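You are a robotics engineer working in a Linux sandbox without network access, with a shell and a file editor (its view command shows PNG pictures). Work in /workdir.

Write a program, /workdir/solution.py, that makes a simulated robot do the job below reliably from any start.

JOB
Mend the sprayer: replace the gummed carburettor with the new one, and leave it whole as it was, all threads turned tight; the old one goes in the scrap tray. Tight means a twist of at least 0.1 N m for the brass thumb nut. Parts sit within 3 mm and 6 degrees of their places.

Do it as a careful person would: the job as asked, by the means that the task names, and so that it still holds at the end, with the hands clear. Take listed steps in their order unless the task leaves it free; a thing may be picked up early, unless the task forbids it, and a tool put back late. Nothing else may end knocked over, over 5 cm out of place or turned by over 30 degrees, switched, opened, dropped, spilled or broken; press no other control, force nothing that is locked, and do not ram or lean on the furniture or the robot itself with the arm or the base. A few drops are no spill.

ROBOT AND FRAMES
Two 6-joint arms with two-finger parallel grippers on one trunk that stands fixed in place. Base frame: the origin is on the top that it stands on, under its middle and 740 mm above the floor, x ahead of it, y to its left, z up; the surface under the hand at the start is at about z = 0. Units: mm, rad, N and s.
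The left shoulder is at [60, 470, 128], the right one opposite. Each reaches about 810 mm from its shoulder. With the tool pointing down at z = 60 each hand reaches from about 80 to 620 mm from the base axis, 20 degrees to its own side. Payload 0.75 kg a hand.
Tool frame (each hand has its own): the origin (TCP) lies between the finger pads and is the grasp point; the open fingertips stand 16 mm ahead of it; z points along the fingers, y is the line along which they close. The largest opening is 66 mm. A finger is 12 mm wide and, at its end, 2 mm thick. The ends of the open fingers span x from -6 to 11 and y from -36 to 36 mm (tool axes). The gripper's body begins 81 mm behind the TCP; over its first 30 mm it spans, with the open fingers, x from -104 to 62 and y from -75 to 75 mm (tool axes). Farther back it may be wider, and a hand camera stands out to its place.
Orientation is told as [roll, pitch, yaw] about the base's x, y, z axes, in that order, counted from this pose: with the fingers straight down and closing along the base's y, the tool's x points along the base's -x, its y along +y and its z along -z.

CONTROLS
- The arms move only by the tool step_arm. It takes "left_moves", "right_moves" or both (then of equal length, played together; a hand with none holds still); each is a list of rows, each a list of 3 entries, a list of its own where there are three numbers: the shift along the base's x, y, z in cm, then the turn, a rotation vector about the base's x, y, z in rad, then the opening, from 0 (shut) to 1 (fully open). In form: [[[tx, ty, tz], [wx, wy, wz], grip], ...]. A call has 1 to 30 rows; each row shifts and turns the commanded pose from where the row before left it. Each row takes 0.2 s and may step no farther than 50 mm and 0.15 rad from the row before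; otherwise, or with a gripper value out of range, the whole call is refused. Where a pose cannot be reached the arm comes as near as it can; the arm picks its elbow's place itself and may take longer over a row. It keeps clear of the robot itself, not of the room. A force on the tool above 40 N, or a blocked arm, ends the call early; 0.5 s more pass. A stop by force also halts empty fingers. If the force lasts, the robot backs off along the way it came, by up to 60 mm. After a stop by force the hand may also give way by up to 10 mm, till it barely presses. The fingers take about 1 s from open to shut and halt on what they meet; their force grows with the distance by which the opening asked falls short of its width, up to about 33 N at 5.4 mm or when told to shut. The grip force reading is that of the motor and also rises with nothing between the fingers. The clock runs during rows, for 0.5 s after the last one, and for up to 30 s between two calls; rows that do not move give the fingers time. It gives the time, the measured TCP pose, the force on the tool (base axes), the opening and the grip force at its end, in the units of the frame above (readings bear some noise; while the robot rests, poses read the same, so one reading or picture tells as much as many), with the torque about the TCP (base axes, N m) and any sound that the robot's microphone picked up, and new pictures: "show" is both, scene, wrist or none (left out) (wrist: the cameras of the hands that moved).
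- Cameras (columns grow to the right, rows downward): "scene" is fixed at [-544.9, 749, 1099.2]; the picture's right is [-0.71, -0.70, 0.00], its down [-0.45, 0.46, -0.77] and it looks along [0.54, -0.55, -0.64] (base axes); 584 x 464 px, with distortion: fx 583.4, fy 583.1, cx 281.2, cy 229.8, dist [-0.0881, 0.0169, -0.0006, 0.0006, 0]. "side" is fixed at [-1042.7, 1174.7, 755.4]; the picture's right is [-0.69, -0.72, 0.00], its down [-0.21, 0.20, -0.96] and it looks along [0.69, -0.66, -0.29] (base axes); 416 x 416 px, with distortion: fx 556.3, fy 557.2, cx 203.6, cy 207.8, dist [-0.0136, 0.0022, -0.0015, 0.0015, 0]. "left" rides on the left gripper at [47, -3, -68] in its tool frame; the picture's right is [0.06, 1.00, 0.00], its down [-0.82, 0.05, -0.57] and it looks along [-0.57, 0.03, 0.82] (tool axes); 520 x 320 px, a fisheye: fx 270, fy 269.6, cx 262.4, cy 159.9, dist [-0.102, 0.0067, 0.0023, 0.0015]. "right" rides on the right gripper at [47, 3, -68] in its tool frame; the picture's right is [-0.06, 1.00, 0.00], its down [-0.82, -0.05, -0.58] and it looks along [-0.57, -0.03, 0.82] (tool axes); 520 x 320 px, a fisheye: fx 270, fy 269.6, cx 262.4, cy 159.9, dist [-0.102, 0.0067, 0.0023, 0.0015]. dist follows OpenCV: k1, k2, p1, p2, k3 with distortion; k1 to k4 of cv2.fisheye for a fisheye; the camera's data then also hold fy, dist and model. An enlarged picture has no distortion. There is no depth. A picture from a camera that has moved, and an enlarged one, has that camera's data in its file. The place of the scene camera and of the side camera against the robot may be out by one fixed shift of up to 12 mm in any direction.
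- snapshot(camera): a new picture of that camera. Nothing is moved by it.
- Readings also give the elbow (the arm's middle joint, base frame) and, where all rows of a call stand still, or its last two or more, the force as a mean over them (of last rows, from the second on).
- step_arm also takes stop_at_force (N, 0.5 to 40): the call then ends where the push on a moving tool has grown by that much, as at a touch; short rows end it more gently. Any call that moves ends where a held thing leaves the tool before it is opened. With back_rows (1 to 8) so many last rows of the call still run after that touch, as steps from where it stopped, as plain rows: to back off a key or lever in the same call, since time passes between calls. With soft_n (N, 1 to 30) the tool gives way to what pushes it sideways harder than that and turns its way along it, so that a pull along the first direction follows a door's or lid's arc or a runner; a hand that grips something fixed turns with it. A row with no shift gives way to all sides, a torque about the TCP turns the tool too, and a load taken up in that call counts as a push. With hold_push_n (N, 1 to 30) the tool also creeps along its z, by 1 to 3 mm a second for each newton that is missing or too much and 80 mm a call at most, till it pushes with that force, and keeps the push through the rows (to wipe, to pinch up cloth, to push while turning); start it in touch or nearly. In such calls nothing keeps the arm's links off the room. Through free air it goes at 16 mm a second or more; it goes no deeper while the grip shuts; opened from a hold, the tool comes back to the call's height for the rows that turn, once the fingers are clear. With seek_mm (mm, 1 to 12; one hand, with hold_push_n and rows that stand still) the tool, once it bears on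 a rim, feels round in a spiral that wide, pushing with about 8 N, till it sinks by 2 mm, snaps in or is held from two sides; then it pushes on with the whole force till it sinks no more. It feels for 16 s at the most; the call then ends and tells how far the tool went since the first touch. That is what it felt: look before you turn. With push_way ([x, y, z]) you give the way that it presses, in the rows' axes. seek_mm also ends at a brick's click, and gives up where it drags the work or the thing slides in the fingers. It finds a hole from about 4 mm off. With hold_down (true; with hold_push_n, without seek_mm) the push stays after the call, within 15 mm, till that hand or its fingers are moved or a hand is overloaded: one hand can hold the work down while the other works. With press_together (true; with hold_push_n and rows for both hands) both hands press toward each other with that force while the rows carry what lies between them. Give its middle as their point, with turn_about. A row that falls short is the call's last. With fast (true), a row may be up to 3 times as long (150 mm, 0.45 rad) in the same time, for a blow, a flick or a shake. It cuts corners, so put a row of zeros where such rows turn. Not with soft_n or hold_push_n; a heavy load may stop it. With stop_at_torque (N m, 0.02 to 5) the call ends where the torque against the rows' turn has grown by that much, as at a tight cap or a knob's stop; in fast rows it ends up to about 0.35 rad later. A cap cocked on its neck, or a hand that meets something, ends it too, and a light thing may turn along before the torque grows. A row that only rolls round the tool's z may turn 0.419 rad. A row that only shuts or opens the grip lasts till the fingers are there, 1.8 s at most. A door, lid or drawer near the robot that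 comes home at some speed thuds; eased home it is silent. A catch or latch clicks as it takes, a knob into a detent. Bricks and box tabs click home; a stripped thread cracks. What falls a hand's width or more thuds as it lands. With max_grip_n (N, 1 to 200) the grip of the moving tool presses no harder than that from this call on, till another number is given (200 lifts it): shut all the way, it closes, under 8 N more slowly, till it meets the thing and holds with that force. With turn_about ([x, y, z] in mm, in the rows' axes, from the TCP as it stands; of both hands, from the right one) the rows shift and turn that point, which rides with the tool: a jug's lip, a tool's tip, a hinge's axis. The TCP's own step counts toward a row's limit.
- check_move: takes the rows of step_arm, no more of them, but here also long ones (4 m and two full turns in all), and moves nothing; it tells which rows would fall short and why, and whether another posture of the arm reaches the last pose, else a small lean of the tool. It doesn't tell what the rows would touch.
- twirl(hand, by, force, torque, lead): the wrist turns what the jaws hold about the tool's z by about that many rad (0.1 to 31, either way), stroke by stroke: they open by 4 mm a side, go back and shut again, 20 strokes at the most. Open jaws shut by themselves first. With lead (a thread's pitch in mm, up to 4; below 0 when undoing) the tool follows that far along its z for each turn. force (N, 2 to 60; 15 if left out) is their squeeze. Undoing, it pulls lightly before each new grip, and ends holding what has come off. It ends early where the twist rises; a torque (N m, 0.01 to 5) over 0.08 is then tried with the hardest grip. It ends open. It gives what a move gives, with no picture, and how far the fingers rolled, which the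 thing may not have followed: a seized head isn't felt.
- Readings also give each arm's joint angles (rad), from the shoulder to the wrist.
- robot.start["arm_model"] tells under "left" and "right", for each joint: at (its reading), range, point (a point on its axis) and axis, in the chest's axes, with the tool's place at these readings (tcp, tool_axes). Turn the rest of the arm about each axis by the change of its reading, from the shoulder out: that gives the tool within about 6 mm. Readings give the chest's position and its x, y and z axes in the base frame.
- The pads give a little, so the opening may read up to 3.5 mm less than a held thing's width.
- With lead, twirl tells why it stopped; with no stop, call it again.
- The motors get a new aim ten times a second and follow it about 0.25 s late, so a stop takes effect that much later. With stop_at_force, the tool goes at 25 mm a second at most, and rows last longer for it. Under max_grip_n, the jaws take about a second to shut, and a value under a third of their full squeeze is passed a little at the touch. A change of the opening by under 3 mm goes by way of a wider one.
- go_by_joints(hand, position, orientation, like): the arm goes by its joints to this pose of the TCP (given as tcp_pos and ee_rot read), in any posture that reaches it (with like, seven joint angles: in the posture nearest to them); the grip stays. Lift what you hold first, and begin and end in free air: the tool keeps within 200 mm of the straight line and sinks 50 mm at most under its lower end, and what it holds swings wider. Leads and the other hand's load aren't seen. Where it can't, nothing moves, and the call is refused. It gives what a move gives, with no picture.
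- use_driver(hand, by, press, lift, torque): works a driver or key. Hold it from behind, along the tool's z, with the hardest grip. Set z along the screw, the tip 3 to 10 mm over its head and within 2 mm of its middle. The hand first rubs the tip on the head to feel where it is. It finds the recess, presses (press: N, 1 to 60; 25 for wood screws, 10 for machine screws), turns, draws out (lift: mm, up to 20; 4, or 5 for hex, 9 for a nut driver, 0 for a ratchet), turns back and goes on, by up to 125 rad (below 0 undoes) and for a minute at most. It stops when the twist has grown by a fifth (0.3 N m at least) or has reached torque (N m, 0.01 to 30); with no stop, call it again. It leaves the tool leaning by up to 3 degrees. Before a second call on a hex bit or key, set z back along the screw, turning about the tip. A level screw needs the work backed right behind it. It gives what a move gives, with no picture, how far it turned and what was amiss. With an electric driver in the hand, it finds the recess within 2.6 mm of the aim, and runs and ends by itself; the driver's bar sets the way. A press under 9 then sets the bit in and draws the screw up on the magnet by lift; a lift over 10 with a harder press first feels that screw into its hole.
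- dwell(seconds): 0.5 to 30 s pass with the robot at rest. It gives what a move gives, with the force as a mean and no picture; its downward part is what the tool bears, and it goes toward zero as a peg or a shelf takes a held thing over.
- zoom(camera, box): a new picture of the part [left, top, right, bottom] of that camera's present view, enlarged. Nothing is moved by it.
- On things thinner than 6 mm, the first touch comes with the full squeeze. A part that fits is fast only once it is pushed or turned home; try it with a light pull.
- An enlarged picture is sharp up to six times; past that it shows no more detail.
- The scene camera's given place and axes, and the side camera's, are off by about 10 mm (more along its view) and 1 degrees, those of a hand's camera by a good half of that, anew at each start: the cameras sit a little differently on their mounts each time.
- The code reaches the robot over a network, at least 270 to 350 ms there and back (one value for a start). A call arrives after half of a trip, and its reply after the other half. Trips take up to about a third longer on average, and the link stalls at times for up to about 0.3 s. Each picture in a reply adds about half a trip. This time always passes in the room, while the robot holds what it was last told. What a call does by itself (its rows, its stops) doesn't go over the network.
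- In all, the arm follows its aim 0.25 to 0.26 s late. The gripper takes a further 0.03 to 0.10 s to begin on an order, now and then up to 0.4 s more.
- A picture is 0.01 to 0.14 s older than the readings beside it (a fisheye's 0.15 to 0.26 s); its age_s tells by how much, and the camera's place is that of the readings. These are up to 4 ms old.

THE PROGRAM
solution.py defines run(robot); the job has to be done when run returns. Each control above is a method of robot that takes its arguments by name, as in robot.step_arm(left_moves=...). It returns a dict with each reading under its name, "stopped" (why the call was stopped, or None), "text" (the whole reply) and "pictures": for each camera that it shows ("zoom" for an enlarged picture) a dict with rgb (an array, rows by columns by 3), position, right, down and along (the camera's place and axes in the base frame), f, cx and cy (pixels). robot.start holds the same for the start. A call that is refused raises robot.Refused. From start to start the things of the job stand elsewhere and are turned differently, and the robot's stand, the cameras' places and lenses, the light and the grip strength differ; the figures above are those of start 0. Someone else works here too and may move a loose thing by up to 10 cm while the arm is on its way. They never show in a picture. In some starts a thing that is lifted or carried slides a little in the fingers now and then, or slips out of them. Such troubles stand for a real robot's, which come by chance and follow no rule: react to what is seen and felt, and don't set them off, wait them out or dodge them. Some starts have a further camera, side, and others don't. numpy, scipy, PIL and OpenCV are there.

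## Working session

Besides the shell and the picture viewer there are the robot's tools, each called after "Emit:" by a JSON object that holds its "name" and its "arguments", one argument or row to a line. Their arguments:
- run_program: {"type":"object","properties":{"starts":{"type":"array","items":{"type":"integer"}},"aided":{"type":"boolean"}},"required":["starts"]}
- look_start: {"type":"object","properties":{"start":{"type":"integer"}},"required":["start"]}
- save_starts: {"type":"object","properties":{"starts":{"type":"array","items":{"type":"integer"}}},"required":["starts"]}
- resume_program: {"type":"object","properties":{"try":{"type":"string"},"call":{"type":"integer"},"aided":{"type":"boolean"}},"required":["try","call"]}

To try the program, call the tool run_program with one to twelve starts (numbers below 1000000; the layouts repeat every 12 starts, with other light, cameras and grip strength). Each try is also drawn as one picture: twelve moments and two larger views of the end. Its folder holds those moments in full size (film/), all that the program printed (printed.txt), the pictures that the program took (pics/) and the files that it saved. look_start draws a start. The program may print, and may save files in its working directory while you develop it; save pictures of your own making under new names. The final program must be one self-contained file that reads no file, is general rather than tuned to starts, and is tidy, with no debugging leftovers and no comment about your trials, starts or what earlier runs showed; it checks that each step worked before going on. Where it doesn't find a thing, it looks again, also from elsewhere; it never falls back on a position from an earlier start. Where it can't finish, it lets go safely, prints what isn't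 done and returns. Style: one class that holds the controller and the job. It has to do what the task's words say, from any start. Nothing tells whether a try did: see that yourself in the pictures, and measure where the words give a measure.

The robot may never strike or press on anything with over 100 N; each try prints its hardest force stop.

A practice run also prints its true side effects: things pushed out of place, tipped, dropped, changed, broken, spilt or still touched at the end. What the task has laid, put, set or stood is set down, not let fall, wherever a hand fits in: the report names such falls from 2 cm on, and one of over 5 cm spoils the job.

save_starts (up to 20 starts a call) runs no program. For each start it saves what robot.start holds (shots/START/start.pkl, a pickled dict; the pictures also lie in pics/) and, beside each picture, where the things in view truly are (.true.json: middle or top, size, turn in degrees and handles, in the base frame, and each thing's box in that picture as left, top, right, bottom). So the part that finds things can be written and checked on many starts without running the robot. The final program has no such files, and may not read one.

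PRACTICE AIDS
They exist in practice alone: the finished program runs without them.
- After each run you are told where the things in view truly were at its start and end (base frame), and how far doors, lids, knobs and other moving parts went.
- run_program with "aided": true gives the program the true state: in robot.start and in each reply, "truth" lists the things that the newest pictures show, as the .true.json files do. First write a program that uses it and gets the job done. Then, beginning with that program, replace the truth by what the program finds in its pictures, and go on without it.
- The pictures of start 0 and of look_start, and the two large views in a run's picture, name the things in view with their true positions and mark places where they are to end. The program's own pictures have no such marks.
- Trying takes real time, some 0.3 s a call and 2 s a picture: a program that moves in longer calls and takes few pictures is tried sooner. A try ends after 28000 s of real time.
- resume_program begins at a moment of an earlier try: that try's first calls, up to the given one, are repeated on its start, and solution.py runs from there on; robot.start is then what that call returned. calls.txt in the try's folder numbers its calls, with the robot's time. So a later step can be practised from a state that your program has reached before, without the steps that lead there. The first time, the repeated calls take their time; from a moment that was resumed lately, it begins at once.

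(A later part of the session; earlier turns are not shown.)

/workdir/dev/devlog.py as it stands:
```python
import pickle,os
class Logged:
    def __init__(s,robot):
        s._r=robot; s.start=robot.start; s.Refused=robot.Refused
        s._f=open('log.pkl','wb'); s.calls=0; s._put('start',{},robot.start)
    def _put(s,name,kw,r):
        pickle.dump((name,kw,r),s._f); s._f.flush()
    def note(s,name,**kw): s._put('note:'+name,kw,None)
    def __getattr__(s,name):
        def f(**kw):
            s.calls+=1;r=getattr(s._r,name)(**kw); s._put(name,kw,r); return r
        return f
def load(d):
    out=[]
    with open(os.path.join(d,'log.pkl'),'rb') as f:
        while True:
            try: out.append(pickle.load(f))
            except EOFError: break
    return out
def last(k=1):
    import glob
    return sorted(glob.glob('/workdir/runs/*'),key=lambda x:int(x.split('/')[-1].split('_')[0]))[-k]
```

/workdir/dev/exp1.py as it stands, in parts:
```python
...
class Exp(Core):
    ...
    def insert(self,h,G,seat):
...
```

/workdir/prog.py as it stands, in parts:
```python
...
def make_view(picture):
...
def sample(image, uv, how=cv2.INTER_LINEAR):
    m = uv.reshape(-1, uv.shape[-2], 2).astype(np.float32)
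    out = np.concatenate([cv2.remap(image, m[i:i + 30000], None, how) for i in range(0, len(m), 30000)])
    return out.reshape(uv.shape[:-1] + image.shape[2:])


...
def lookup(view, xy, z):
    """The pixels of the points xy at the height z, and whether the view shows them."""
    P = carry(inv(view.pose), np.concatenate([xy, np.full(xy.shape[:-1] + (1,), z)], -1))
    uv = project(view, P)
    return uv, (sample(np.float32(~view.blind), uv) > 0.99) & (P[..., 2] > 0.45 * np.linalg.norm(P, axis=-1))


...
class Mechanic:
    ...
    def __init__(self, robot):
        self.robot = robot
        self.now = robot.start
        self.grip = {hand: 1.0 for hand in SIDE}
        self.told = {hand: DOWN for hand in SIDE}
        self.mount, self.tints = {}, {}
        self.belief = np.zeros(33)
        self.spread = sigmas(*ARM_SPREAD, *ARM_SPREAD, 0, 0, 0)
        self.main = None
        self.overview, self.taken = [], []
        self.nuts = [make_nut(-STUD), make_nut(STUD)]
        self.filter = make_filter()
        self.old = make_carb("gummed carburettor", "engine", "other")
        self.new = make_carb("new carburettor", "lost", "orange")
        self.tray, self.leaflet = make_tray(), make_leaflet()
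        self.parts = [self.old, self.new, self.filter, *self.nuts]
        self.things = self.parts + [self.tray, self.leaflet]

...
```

```bash
cd /workdir; awk '/== put the gummed/{p=1} p' runs/021_start99/trace.txt | cut -c1-170 | head -60; grep -n search runs/021_start99/trace.txt | head -12
```

```text
== put the gummed carburettor in the scrap tray calls 128 t=313 real 283
129 t=326 l follow n=13 [164.6  37.2 258.6] [0.8 0.1 0.2] F [  3.5 -16.6   7.1] Mz -0.05 o 65.6 g 0.1 
    fit 19 inspect 0.85 doubt 0.9 [ 0.  -0.3  0.3] [-0.1  0.3  0.1]
131 t=328 l close_in.go n=3 [160.5  43.  211.4] [ 0.4 -0.2  0.2] F [  4.1 -14.8   3.6] Mz -0.02 o 65.6 g 0.0 
132 t=329 l aim n=5 [160.7  42.6 204.7] [-0.4 -0.3  0.3] F [  3.4 -14.5   4.1] Mz -0.04 o 65.6 g 0.0 
133 t=331 l aim n=5 [161.5  42.7 209.6] [-0.6  0.   0.5] F [ 1.9 -7.8  4.7] Mz 0.01 o 65.6 g 0.0 
134 t=333 l aim n=5 [161.8  43.5 206.7] [-0.3 -0.1  0.3] F [ 1.2 -4.9  3. ] Mz -0.02 o 65.6 g 0.0 
135 t=335 l aim n=5 [161.9  42.6 206.7] [-0.6 -0.   0.3] F [ 1.4 -3.   4.7] Mz -0.03 o 65.6 g 0.0 
136 t=338 l close_in n=10 [162.   42.4 178.7] [-0.7 -0.1  0. ] F [ 0.7 -0.8  4.9] Mz -0.01 o 65.6 g 0.0 
137 t=339 l close_in n=2 [162.   42.5 174.6] [-0.7 -0.1  0. ] F [ 0.2 -1.4  3.5] Mz 0.03 o 65.6 g 0.1 
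138 t=341 l grasp n=1 [161.9  42.7 174.1] [-0.7 -0.1 -0.1] F [-1.3  3.6  3.8] Mz -0.01 o 56.3 g 29.0 
139 t=345 l take_off n=17 [161.1  42.7 252.6] [-0.2 -0.   0.5] F [-3.7 12.9 -8.2] Mz -0.01 o 56.3 g 29.3 
140 t=346 l take_off.rise n=2 [160.5  42.6 277.9] [-0.2  0.   0.9] F [-2.8 13.9 -9.2] Mz 0.03 o 56.3 g 28.7 
    fit 20 check_hold 0.83 doubt 0.8 [0.6 0.2 0.8] [-0.1  0.1 -0.2]
      held [ 3.7  0.2 31.2] [ -0.1  -0.6 -90.1]
142 t=352 l follow n=20 [240.7 380.2 142.3] [-1.  -0.2 59.8] F [-0.3  0.8  3.3] Mz 0.01 o 56.3 g 28.9 
    search 1 red 0.17 [251.4 385.    0.    0. ] 0.1s
144 t=355 l follow n=8 [255.4 368.7 309.4] [ -0.1  -0.3 121.5] F [-4.6  2.5 -7.5] Mz -0.01 o 56.3 g 29.0 
146 t=357 l look_around n=3 [255.8 368.1 309.9] [ 0.5 -0.5 62.7] F [-2.7  1.7 -6.1] Mz -0.01 o 56.3 g 28.6 
148 t=359 l look_around n=3 [256.3 368.3 310.3] [0.6 0.  3. ] F [-2.2  1.7 -5. ] Mz 0.04 o 56.3 g 29.2 
150 t=361 l look_around n=3 [256.4 367.8 310.6] [  0.1   0.4 -57. ] F [-2.   0.8 -4. ] Mz 0.02 o 56.3 g 29.0 
152 t=363 l look_around n=3 [256.4 367.9 310.9] [  -0.3    0.1 -116.2] F [ 0.4 -0.5 -0.8] Mz -0.02 o 56.3 g 28.4 
154 t=365 l look_around n=3 [256.1 368.1 310.9] [  -0.3   -0.4 -176.1] F [-2.2  1.  -5.7] Mz 0.03 o 56.3 g 28.7 
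    search 6 red 0.82 [235.4 393.    0.   90. ] 0.5s
156 t=370 l follow n=7 [231.9 389.6 139.7] [  -0.8    0.2 -150.8] F [ 2.8 -1.6  2.6] Mz -0.04 o 56.3 g 28.5 
    search 1 red 0.22 [243.4 385.    0.   75. ] 0.4s
158 t=373 l follow n=7 [262.1 383.2 309.7] [   0.     0.  -171.8] F [-4.4  1.2 -7.8] Mz 0.03 o 56.3 g 28.9 
160 t=374 l look_around n=3 [262.4 383.1 310.7] [  -0.2   -0.4 -112.9] F [-0.1 -0.6 -2.1] Mz -0.03 o 56.3 g 28.4 
162 t=376 l look_around n=3 [262.6 383.  310.8] [ -0.1  -0.1 -53.6] F [ 2.6 -1.4  0.4] Mz -0.02 o 56.3 g 28.7 
164 t=379 l look_around n=3 [262.9 382.5 310.9] [ 0.1 -0.1  6.4] F [ 1.8  0.1 -1. ] Mz -0.04 o 56.3 g 29.1 
166 t=380 l look_around n=3 [262.  382.8 311. ] [ 0.2 -0.1 65.8] F [-2.   0.6 -4.5] Mz 0.04 o 56.3 g 28.9 
168 t=382 l look_around n=3 [262.  382.9 311.1] [  0.1  -0.2 125.5] F [-3.6  2.1 -5.6] Mz 0.02 o 56.3 g 28.6 
    search 6 red 0.82 [235.4 393.    0.   90. ] 0.2s
170 t=386 l follow n=7 [233.7 395.4 139.6] [ -0.7   0.3 120.4] F [1.2 0.4 3.3] Mz 0.05 o 56.3 g 28.7 
    search 1 red 0.25 [235.4 393.    0.   90. ] 0.4s
172 t=389 l follow n=7 [261.2 382.6 309.5] [  0.1  -0.2 124.8] F [-5.1  2.4 -7.7] Mz 0.01 o 56.3 g 28.5 
174 t=391 l look_around n=3 [261.1 382.4 310.8] [ 0.3 -0.  65.8] F [-3.2  1.8 -5.7] Mz 0.0 o 56.3 g 28.7 
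176 t=393 l look_around n=3 [261.6 382.6 310.9] [0.1 0.2 6. ] F [ 0.6 -0.4 -1.2] Mz 0.04 o 56.3 g 28.4 
178 t=395 l look_around n=3 [261.9 382.5 311. ] [ -0.1   0.  -53.6] F [ 0.8 -0.4 -0.4] Mz 0.02 o 56.3 g 29.2 
180 t=397 l look_around n=3 [262.  382.3 311.1] [  -0.1   -0.2 -112.9] F [-1.7  1.  -3.6] Mz -0.01 o 56.3 g 28.6 
182 t=399 l look_around n=3 [261.6 382.4 311.2] [   0.1   -0.3 -172.8] F [-0.7  0.7 -4. ] Mz 0.0 o 56.3 g 28.9 
    search 6 red 0.83 [235.4 393.    0.   90. ] 0.4s
184 t=402 l follow n=7 [231.  391.3 138.3] [  -0.7    0.3 -150.5] F [ 2.1 -1.3  2.4] Mz -0.01 o 56.3 g 28.6 
    search 1 red 0.22 [243.4 385.    0.   75. ] 0.3s
RECOVER [('gummed carburettor', 'left'), ('new carburettor', 'bench'), ('air filter', 'bench'), ('thumb nut', 'bench'), ('thumb nut', 'bench'), ('scrap tray', 'lost'), ('
186 t=404 r recover n=1 [ 307.4 -465.8  329.6] [-0.  -1.5  1.2] F [-0.5  0.7 -0.5] Mz 0.0 o 66.1 g 0.1 
187 t=406 l follow n=7 [262.9 381.7 312. ] [   0.1   -0.5 -172. ] F [-4.5  2.3 -8.1] Mz 0.05 o 56.3 g 28.8 
189 t=408 l look_around n=3 [263.  381.  312.6] [  -0.2   -0.3 -113.3] F [-1.8  0.3 -2.2] Mz 0.02 o 56.3 g 29.2 
191 t=410 l look_around n=3 [263.4 381.2 312.6] [ -0.3   0.  -53.5] F [-0.1  0.7 -0.7] Mz 0.02 o 56.3 g 29.2 
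193 t=412 l look_around n=3 [263.5 381.  312.6] [-0.   0.1  6. ] F [-0.3  0.4 -1.2] Mz -0.03 o 56.3 g 29.0 
195 t=414 l look_around n=3 [263.4 381.3 312.6] [ 0.2 -0.1 65.7] F [ 1.9 -1.5  0.3] Mz 0.03 o 56.3 g 29.1 
197 t=415 l look_around n=3 [263.2 381.  312.5] [  0.1  -0.1 125.5] F [-3.5  1.6 -5. ] Mz -0.03 o 56.3 g 28.8 
    search 6 red 0.82 [235.4 393.    0.   90. ] 0.2s
199 t=419 l follow n=7 [233.  396.2 138.3] [ -0.4  -0.3 120.3] F [ 5.  -2.   2.3] Mz 0.03 o 56.3 g 29.2 
    search 1 red 0.26 [235.4 393.    0.   90. ] 0.3s
201 t=422 l follow n=7 [261.6 381.5 312.7] [ -0.2   0.2 124.8] F [-3.7  2.2 -7.1] Mz -0.01 o 56.3 g 29.0 
203 t=424 l look_around n=3 [262.  380.8 313.1] [-0.2 -0.1 65.5] F [-0.3 -0.3 -0.5] Mz 0.02 o 56.3 g 28.9 
205 t=425 l look_around n=3 [262.9 380.9 312.7] [-0.2 -0.5  6.1] F [ 1.7 -1.3  1.1] Mz 0.0 o 56.3 g 28.4 
207 t=427 l look_around n=3 [262.9 380.8 312.8] [ -0.1  -0.6 -53.6] F [ 2.3 -1.6  1.3] Mz 0.0 o 56.3 g 29.0 
209 t=429 l look_around n=3 [262.5 380.5 312.7] [   0.4   -0.5 -113.3] F [ 0.5  0.1 -1.8] Mz 0.02 o 56.3 g 28.7 
4:    search 1 brass 0.78 [158.  30.   0.  90.] 1.4s
5:    search 1 brass 0.81 [110.  72.   0. 105.] 1.6s
8:    search 1 brass 0.75 [155.   24.5   0.   90. ] 0.5s
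12:    search 1 brass 0.49 [141.6  40.1   0.   90. ] 0.5s
26:    search 6 red -0.52 [162.4  44.    0.   90.2] 0.0s
27:    search 8 other 0.57 [-160.6   65.     0.    90. ] 8.6s
28:    search 8 red 0.73 [239.4 377.    0.   90. ] 1.1s
29:    search 8 other 0.75 [ 269.4  176.     0.  -110. ] 3.1s
163:    search 1 red 0.17 [251.4 385.    0.    0. ] 0.1s
170:    search 6 red 0.82 [235.4 393.    0.   90. ] 0.5s
172:    search 1 red 0.22 [243.4 385.    0.   75. ] 0.4s
179:    search 6 red 0.82 [235.4 393.    0.   90. ] 0.2s
```

```bash
cd /workdir; cat mont.py; python3 - <<'EOF'
import sys;sys.path.insert(0,'dev')
import devlog,numpy as np,cv2
L=devlog.load('runs/021_start99')
ims=[L[i][2]['pictures']['left']['rgb'] for i in (143,145,147,157)]
cv2.imwrite('/tmp/m.png',np.vstack([np.hstack(ims[:2]),np.hstack(ims[2:])])[...,::-1])
import pickle
ims=[]
for s in range(12):
    st=pickle.load(open(f'shots/{s}/start.pkl','rb'))
    im=cv2.resize(st['pictures']['scene']['rgb'],(400,318));cv2.putText(im,str(s),(5,20),0,.7,(255,255,0),2);ims.append(im)
cv2.imwrite('/tmp/m2.png',np.vstack([np.hstack(ims[i:i+4]) for i in (0,4,8)])[...,::-1])
EOF
```

```text
import sys,numpy as np
from PIL import Image, ImageDraw
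def mont(files,out,cols=3,scale=1.0,label=True):
    ims=[Image.open(f).convert('RGB') if isinstance(f,str) else Image.fromarray(f) for f in files]
    ims=[i.resize((int(i.width*scale),int(i.height*scale)),Image.LANCZOS) for i in ims]
    W=max(i.width for i in ims);H=max(i.height for i in ims)
    rows=(len(ims)+cols-1)//cols
    M=Image.new('RGB',(W*min(cols,len(ims)),H*rows))
    d=ImageDraw.Draw(M)
    for k,i in enumerate(ims):
        M.paste(i,((k%cols)*W,(k//cols)*H))
        if label and isinstance(files[k],str): d.text(((k%cols)*W+3,(k//cols)*H+3),files[k].split('/')[-1],fill=(255,255,0))
    M.save(out)
if __name__=='__main__':
    mont(sys.argv[3:],'/tmp/m.png',int(sys.argv[1]),float(sys.argv[2]))
```

View /tmp/m.png

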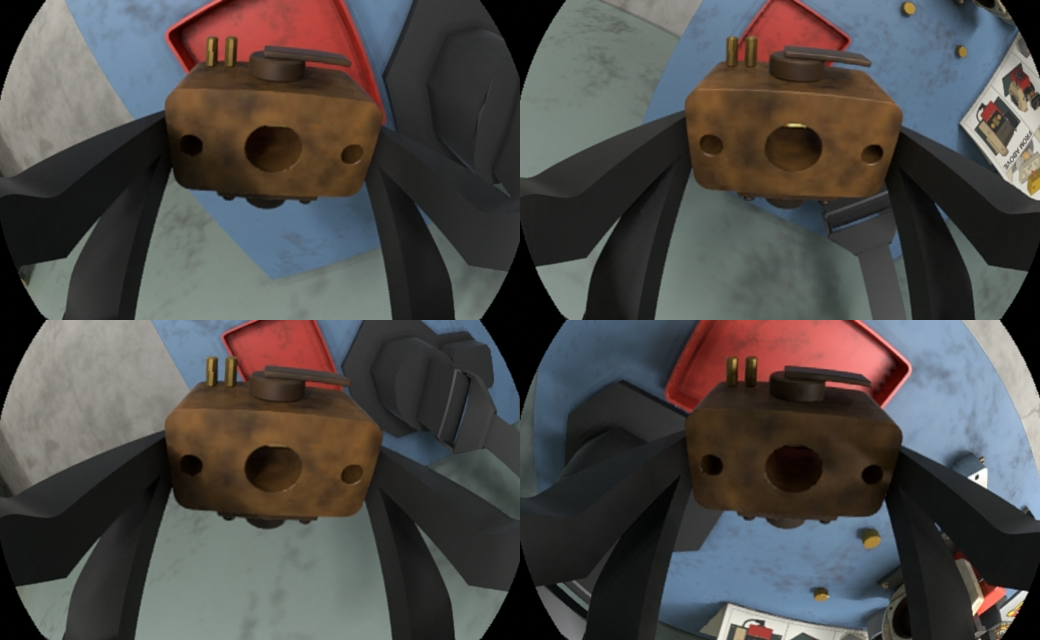

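View /tmp/m2.png

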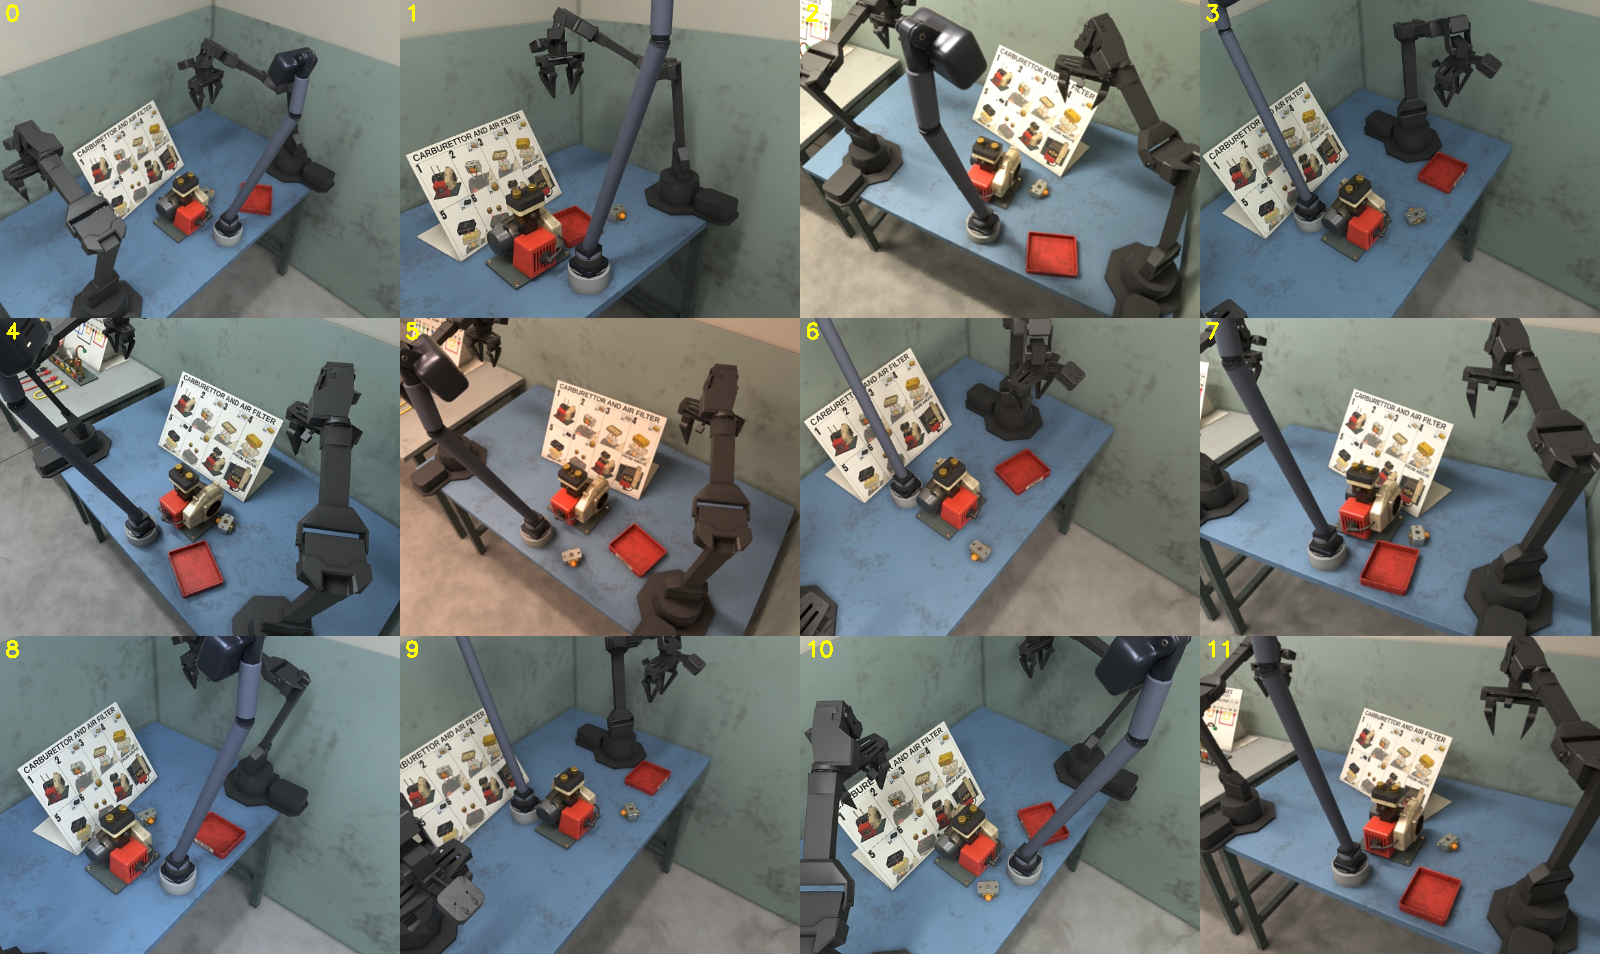

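```bash
cd /workdir; python3 - <<'EOF'
import sys;sys.path.insert(0,'dev')
import pickle,numpy as np,cv2
from prog import *
ims=[]
for s in (0,1,2,3,4,5,6,7,8,9,10,11):
    st=pickle.load(open(f'shots/{s}/start.pkl','rb'))
    v=make_view(st['pictures']['scene'])
    xs=np.arange(750,-500,-4.);ys=np.arange(800,-800,-4.)
    xy=np.stack(np.meshgrid(xs,ys,indexing='ij'),-1)
    uv,seen=lookup(v,xy,0)
    im=sample(v.rgb,uv)*seen[...,None];im=np.ascontiguousarray(im.astype(np.uint8))
    for x in range(-400,701,100):cv2.line(im,(0,(750-x)//4),(10,(750-x)//4),(255,255,0));cv2.putText(im,str(x),(10,(750-x)//4+3),0,.3,(255,255,0))
    for y in (-600,600):cv2.line(im,((800-y)//4,0),((800-y)//4,400),(255,255,0))
    cv2.putText(im,str(s),(185,20),0,.7,(255,255,0),2);ims.append(im)
cv2.imwrite('/tmp/m.png',np.vstack([np.hstack(ims[i:i+4]) for i in (0,4,8)])[...,::-1])
EOF
```

```text
(no output)
```

View /tmp/m.png

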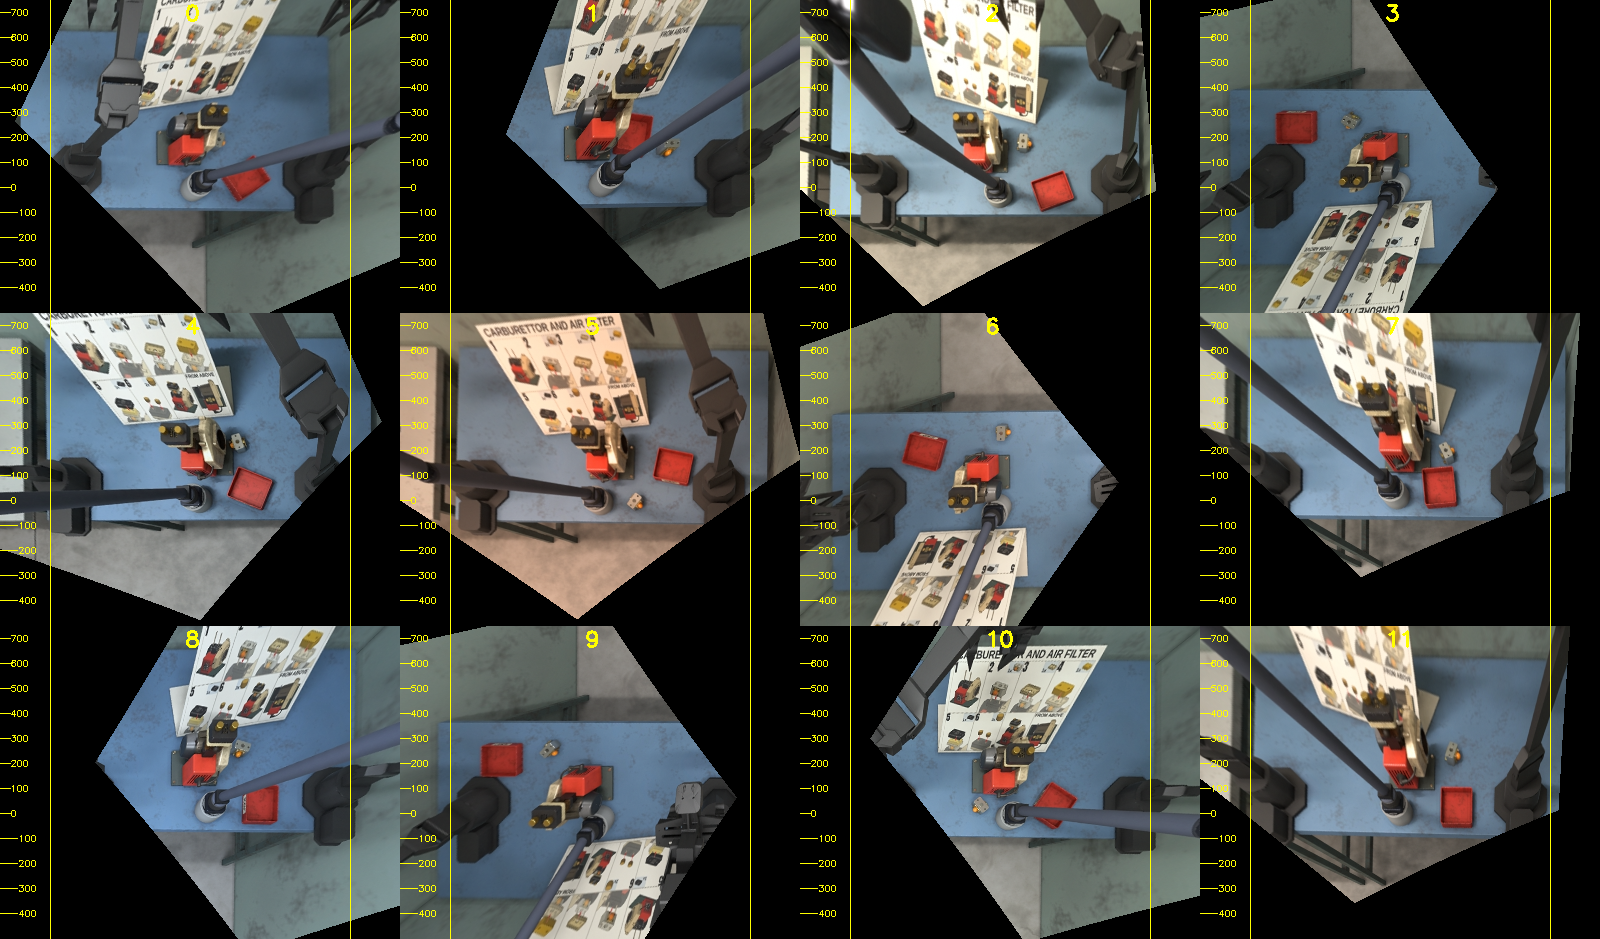

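```bash
cd /workdir; python3 - <<'EOF'
import sys;sys.path.insert(0,'dev')
import pickle,numpy as np,cv2
from prog import *
out=[]
for run,z,ys in (('021_start96',-740,np.arange(-300,-900,-2.)),('021_start96',0,np.arange(-300,-900,-2.)),('021_start99',-740,np.arange(900,300,-2.)),('021_start99',0,np.arange(900,300,-2.))):
    ck=pickle.load(open(f'runs/{run}/ck4.pkl','rb'))
    xs=np.arange(900,-1200,-3.)
    xy=np.stack(np.meshgrid(xs,ys,indexing='ij'),-1)
    tot=0;n=0
    for v in ck['overview']:
        uv,seen=lookup(v,xy,z)
        tot=tot+sample(v.rgb,uv).astype(float)*seen[...,None];n=n+seen
    im=np.ascontiguousarray((tot/np.maximum(n,1)[...,None]).astype(np.uint8))
    for i,y in enumerate(ys):
        if y%50==0:
            cv2.line(im,(i,0),(i,14),(255,255,0));cv2.line(im,(i,380),(i,390),(255,255,0));cv2.line(im,(i,500),(i,510),(255,255,0))
            if y%100==0:cv2.putText(im,str(int(y)),(i-12,28),0,.35,(255,255,0))
    out.append(im)
cv2.imwrite('/tmp/m.png',np.hstack(out)[...,::-1])
EOF
```

```text
(no output)
```

View /tmp/m.png

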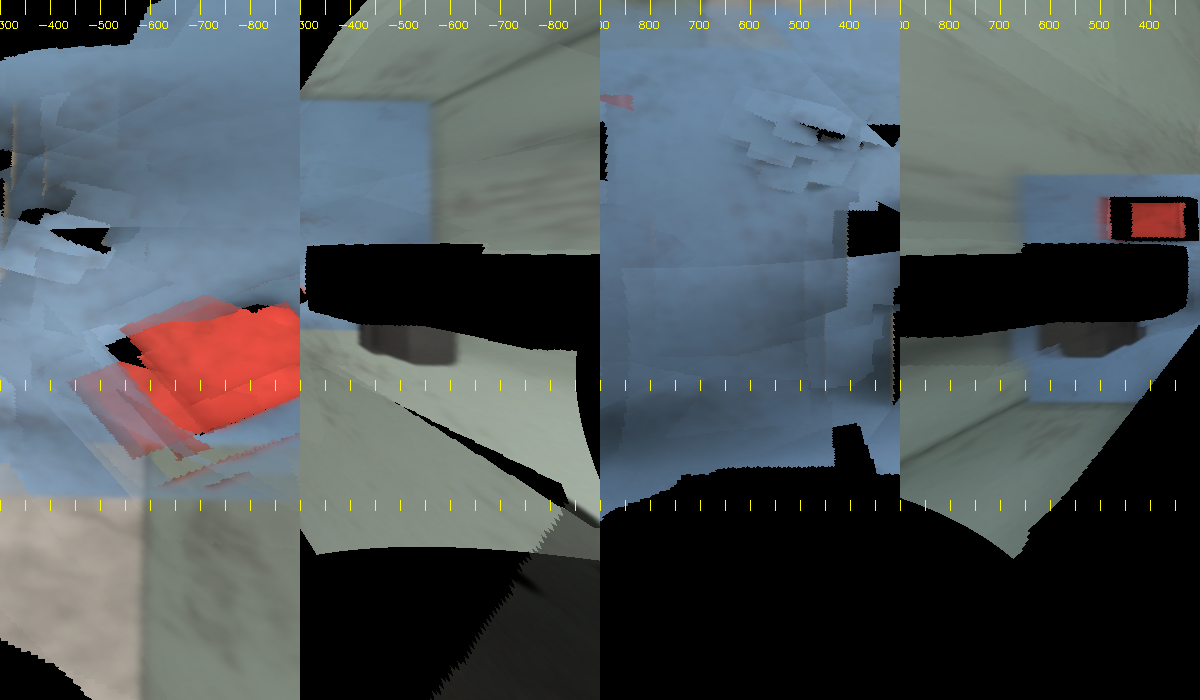

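```bash
cd /workdir; awk '/== take off the air/{p=1} /== put the gummed/{p=0} p' runs/021_start99/trace.txt | cut -c1-150; awk '/== take off the air/{p=1} /== put the gummed/{p=0} p' runs/021_start96/trace.txt | cut -c1-150 | tail -9; grep -h -A4 "lower" runs/019_start19/trace.txt | cut -c1-140 | grep -v "fit\|held" | head -40
```

```text
== take off the air filter calls 108 t=268 real 234
109 t=278 l follow n=23 [157.   33.  265.7] [  1.    1.8 -89.9] F [ 1.4 -6.3  4.3] Mz -0.05 o 66.1 g 0.1 
    fit 16 inspect 0.91 doubt 0.3 [-0.  -0.3 -0. ] [ 0.   0.  -0.2]
111 t=280 l close_in.go n=2 [160.   38.2 224.8] [  0.    1.2 -89.3] F [  4.3 -15.5   4.7] Mz 0.03 o 66.1 g 0.1 
112 t=282 l aim n=5 [158.9  38.6 224.3] [ -0.1  -0.4 -90. ] F [  3.2 -15.3   4.9] Mz 0.01 o 66.1 g 0.2 
113 t=285 l close_in n=10 [158.9  39.6 196.3] [ -0.1  -0.4 -90.2] F [  4.1 -15.1   3.8] Mz -0.01 o 66.1 g 0.0 
114 t=286 l close_in n=2 [158.7  39.9 192.9] [ -0.1  -0.4 -90.2] F [  3.  -14.3   3. ] Mz 0.01 o 66.1 g 0.1 
115 t=288 l grasp n=1 [158.9  40.1 192. ] [  0.   -0.4 -90.2] F [  2.  -10.1   1.4] Mz -0.03 o 55.4 g 29.5 
116 t=291 l take_off n=11 [158.4  41.1 251.2] [  0.2  -1.4 -89.8] F [-1.6 12.8 -7.4] Mz 0.0 o 55.4 g 28.8 
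117 t=292 l take_off.rise n=1 [158.3  41.7 265.5] [  0.2  -1.4 -89.7] F [-3.5 13.  -8.9] Mz -0.04 o 55.4 g 28.3 
    fit 17 check_hold 0.81 doubt 1.6 [ 0.2 -1.   1.1] [-0.5  0.  -0.4]
      held [ 1.9  0.7 18.8] [  0.5  -0.3 180. ]
119 t=298 l follow n=14 [292.6 -49.8 121.5] [ 0.1 -1.  -0.3] F [ 0.5 -0.6  2.4] Mz -0.02 o 55.4 g 29.2 
    fit 18 check_hold 0.67 doubt 0.3 [-0.5 -0.1 -0.4] [-0.4  0.6  0. ]
      held [ 1.5  0.8 19.3] [  0.8   0.3 180. ]
121 t=300 l set_down.go n=4 [296.  -45.5  43. ] [1.2 1.1 0.6] F [ 11.6 -24.2  -1. ] Mz -0.02 o 55.4 g 29.2 
122 t=302 l aim n=6 [296.6 -47.8  54.9] [-0.8  0.3  0.1] F [  6.3 -15.1  -2.7] Mz 0.01 o 55.4 g 29.0 
123 t=303 l lower n=8 [296.8 -48.   49.3] [-0.9  0.2  0.2] F [  7.7 -15.7   0.3] Mz -0.01 o 55.4 g 28.6 row 3 (left hand): the force on the tool chang
124 t=305 l lower n=6 [296.5 -48.9  28.9] [-1.7  0.   0.1] F [  6.7 -13.6   0.1] Mz 0.0 o 55.4 g 28.3 
125 t=309 l lower n=19 [296.6 -49.9  21.9] [-2.2 -0.3 -0.2] F [ 0.2 -0.2 -0.8] Mz 0.04 o 55.4 g 28.9 row 13 (left hand): the force on the tool changed
126 t=310 l lower n=13 [296.2 -48.8  22.1] [-2.  -0.3 -0.3] F [-4.2  9.4 -1.1] Mz 0.05 o 55.4 g 29.2 row 4 (left hand): the force on the tool changed 
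127 t=312 l release n=1 [295.4 -49.4  22. ] [-2.1 -0.1 -0.2] F [ 2.3 -5.6  1.1] Mz -0.03 o 65.6 g 0.2 
128 t=313 l set_down.rise n=4 [296.  -50.7 123.1] [-2.5 -0.2  0.6] F [-10.4  20.   -4.8] Mz -0.01 o 65.6 g 0.1 
123 t=303 l follow n=20 [266.1 330.1 128.1] [  0.6  -0.6 -60. ] F [ 1.  -1.7  3.7] Mz -0.05 o 55.3 g 33.1 
    fit 18 check_hold 0.88 doubt 0.2 [-0.  -0.1  0. ] [-0.3 -0.  -0. ]
      held [ 2.7 -0.  20. ] [ 1.1 -0.1 -0.3]
125 t=306 l set_down.go n=4 [269.5 329.   60.5] [  0.8  -0.3 -60.3] F [ 0.3 -0.6  1.8] Mz 0.02 o 55.3 g 33.5 
126 t=308 l aim n=5 [268.  330.2  57.9] [  1.2   0.2 -60.2] F [ 2.  -0.1  4.7] Mz 0.08 o 55.3 g 32.8 
127 t=310 l lower n=8 [267.5 329.5  26.1] [  1.    0.1 -60.6] F [ 1.3 -1.   4.5] Mz -0.01 o 55.3 g 32.9 
128 t=313 l lower n=16 [268.2 328.9  20. ] [  1.2  -0.1 -60.9] F [ 2.4 -0.7 -0.6] Mz 0.01 o 55.3 g 32.6 row 8 (left hand): the force on the tool chang
129 t=314 l release n=1 [266.3 330.1  19.6] [  0.8   0.5 -60.9] F [ 0.7 -0.2 -2. ] Mz 0.01 o 66.1 g 0.1 
130 t=316 l set_down.rise n=5 [266.1 332.6 113.2] [  0.7   1.5 -59.8] F [ 0.8 -0.8 -5.9] Mz 0.05 o 66.1 g 0.1 
 64 t=163 r lower n=8 [ 245.6 -277.5   25.6] [-0.   0.1 89.7] F [0.6 0.5 4.2] Mz -0.06 o 18.3 g 32.9 
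 65 t=165 r lower n=17 [ 246.  -277.7   16.3] [-0.2  0.2 89.5] F [-1.8 -2.8  0.2] Mz -0.08 o 18.3 g 32.8 row 9 (right hand): the force on th
 66 t=167 r release n=1 [ 245.7 -277.3   16.3] [-0.1  0.1 89.7] F [-2.3 -0.2 -0.1] Mz 0.04 o 40.1 g 0.1 
 67 t=169 r set_down.rise n=5 [ 244.7 -278.2  114.8] [ 0.8  0.2 90.3] F [ 1.2  1.1 -6.2] Mz 0.01 o 40.1 g 0.0 
== take off the second nut calls 67 t=169 real 156
 68 t=177 r follow n=30 [145.  -56.2 262.8] [ -1.4  -2.1 -81.3] F [1.9 7.8 5.9] Mz 0.01 o 40.1 g 0.1 
--
114 t=278 r lower n=8 [ 349.8 -337.7   28.9] [ -0.1  -0.2 179.8] F [ 1.6 -0.4  4.1] Mz -0.06 o 18.5 g 32.8 
115 t=282 r lower n=20 [ 348.  -339.    16.4] [  0.1  -0.3 179.8] F [-5.  -1.5 -0.2] Mz -0.04 o 18.5 g 33.1 row 13 (right hand): the force o
116 t=283 r release n=1 [ 348.1 -344.3   16.7] [  0.5  -0.8 179.5] F [-0.2 -2.7  3.8] Mz -0.03 o 40.0 g 0.0 
117 t=285 r set_down.rise n=5 [ 347.2 -338.7  112.4] [   0.2   -1.5 -179.6] F [ 1.8  0.  -6.7] Mz 0.06 o 40.5 g 0.1 
== take off the air filter calls 117 t=285 real 256
118 t=290 r follow n=19 [142.9 -32.1 267. ] [-0.8  2.5 90.5] F [ -2.2 -13.2  -7. ] Mz -0.02 o 65.7 g 0.0 
--
134 t=322 r lower n=8 [ 112.5 -292.    25.9] [ 0.  -0.5 91.3] F [1.4 0.3 4.5] Mz -0.08 o 55.0 g 33.0 
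135 t=325 r lower n=17 [ 112.  -293.    17.8] [-0.1 -0.3 91.1] F [1.4 0.4 0.5] Mz -0.01 o 55.0 g 33.2 row 9 (right hand): the force on the t
136 t=326 r release n=1 [ 111.8 -293.    17.8] [-0.1 -0.3 91.1] F [ 2.   4.1 -2. ] Mz -0.02 o 66.1 g 0.1 
137 t=328 r set_down.rise n=5 [ 110.1 -294.8  114.9] [ 0.5 -0.1 92.6] F [ 0.9  1.8 -6.1] Mz 0.0 o 66.1 g 0.0 
== put the gummed carburettor in the scrap tray calls 137 t=328 real 303
138 t=333 r follow n=19 [147.7 -34.4 262.8] [-1.1 -0.7 -0.5] F [0.9 3.5 4.7] Mz 0.01 o 66.1 g 0.1 
--
168 t=378 r lower n=8 [  24.4 -174.    42.4] [   0.4    0.  -113.2] F [1.  1.2 4.4] Mz -0.03 o 56.3 g 32.5 
169 t=380 r lower n=17 [  24.3 -172.7   36.2] [   0.5    0.  -113.3] F [ 1.  -1.7 -1.6] Mz 0.0 o 56.3 g 33.0 row 8 (right hand): the force o
170 t=382 r release n=1 [  24.  -173.3   36.1] [   0.4   -0.3 -112.9] F [-0.6  0.4 -1.6] Mz 0.08 o 66.0 g 0.0 
171 t=383 r set_down.rise n=4 [  23.4 -175.2  112. ] [   0.7   -1.2 -112.4] F [-1.   1.1 -5.7] Mz 0.0 o 66.0 g 0.0 
    search 1 red 0.62 [  23.9 -170.7    0.     7.5] 0.2s
--
191 t=429 r lower n=12 [137.2 -38.9 232.9] [  0.2  -0.7 178.7] F [ 2.8 15.9  5. ] Mz -0.01 o 55.9 g 32.8 
192 t=433 r lower n=14 [137.1 -38.9 182. ] [ -0.5  -0.6 178.4] F [ 2.5 17.1  2.1] Mz 0.03 o 55.9 g 32.7 
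193 t=436 r lower n=18 [137.4 -38.7 174.8] [ -1.4  -0.2 178.1] F [0.2 4.8 0. ] Mz 0.0 o 55.9 g 32.5 row 12 (right hand): the force on the to
195 t=438 r release n=1 [137.2 -39.7 174.8] [ -1.1  -0.2 178.1] F [1.3 4.6 1.2] Mz -0.02 o 66.2 g 0.1 
196 t=440 r slide_on.rise n=4 [136.2 -41.7 252.6] [ -1.2  -0.2 178.5] F [ -1.8 -11.7  -5.2] Mz -0.01 o 66.2 g 0.1 
--
215 t=476 r lower n=13 [140.2 -35.2 220.5] [-0.6 -0.1 90.4] F [ 2.4 14.   4.7] Mz -0.03 o 55.1 g 32.1 
216 t=478 r lower n=6 [140.2 -35.  201. ] [-0.7 -0.3 90.2] F [ 1.8 15.5  3.4] Mz 0.0 o 55.1 g 32.4 
217 t=483 r lower n=18 [140.  -35.7 192.7] [-0.9 -2.2 90.1] F [-1.3 -1.6 -4.1] Mz 0.05 o 55.1 g 32.7 row 17 (right hand): the force on the t
219 t=485 r release n=1 [139.6 -39.  193.4] [-0.9 -1.1 89.9] F [ -1.2 -10.3  -3.9] Mz 0.01 o 66.3 g 0.2 
220 t=486 r slide_on.rise n=3 [140.3 -37.  251.8] [-0.9 -1.3 90.3] F [ -0.7 -12.4  -5.6] Mz -0.07 o 66.3 g 0.0 
--
241 t=524 r lower n=15 [140.2 -17.2 228.6] [  -0.5    0.9 -119.7] F [ 0.1  0.3 -1.4] Mz 0.0 o 18.3 g 33.0 row 13 (right hand): the force on 
```

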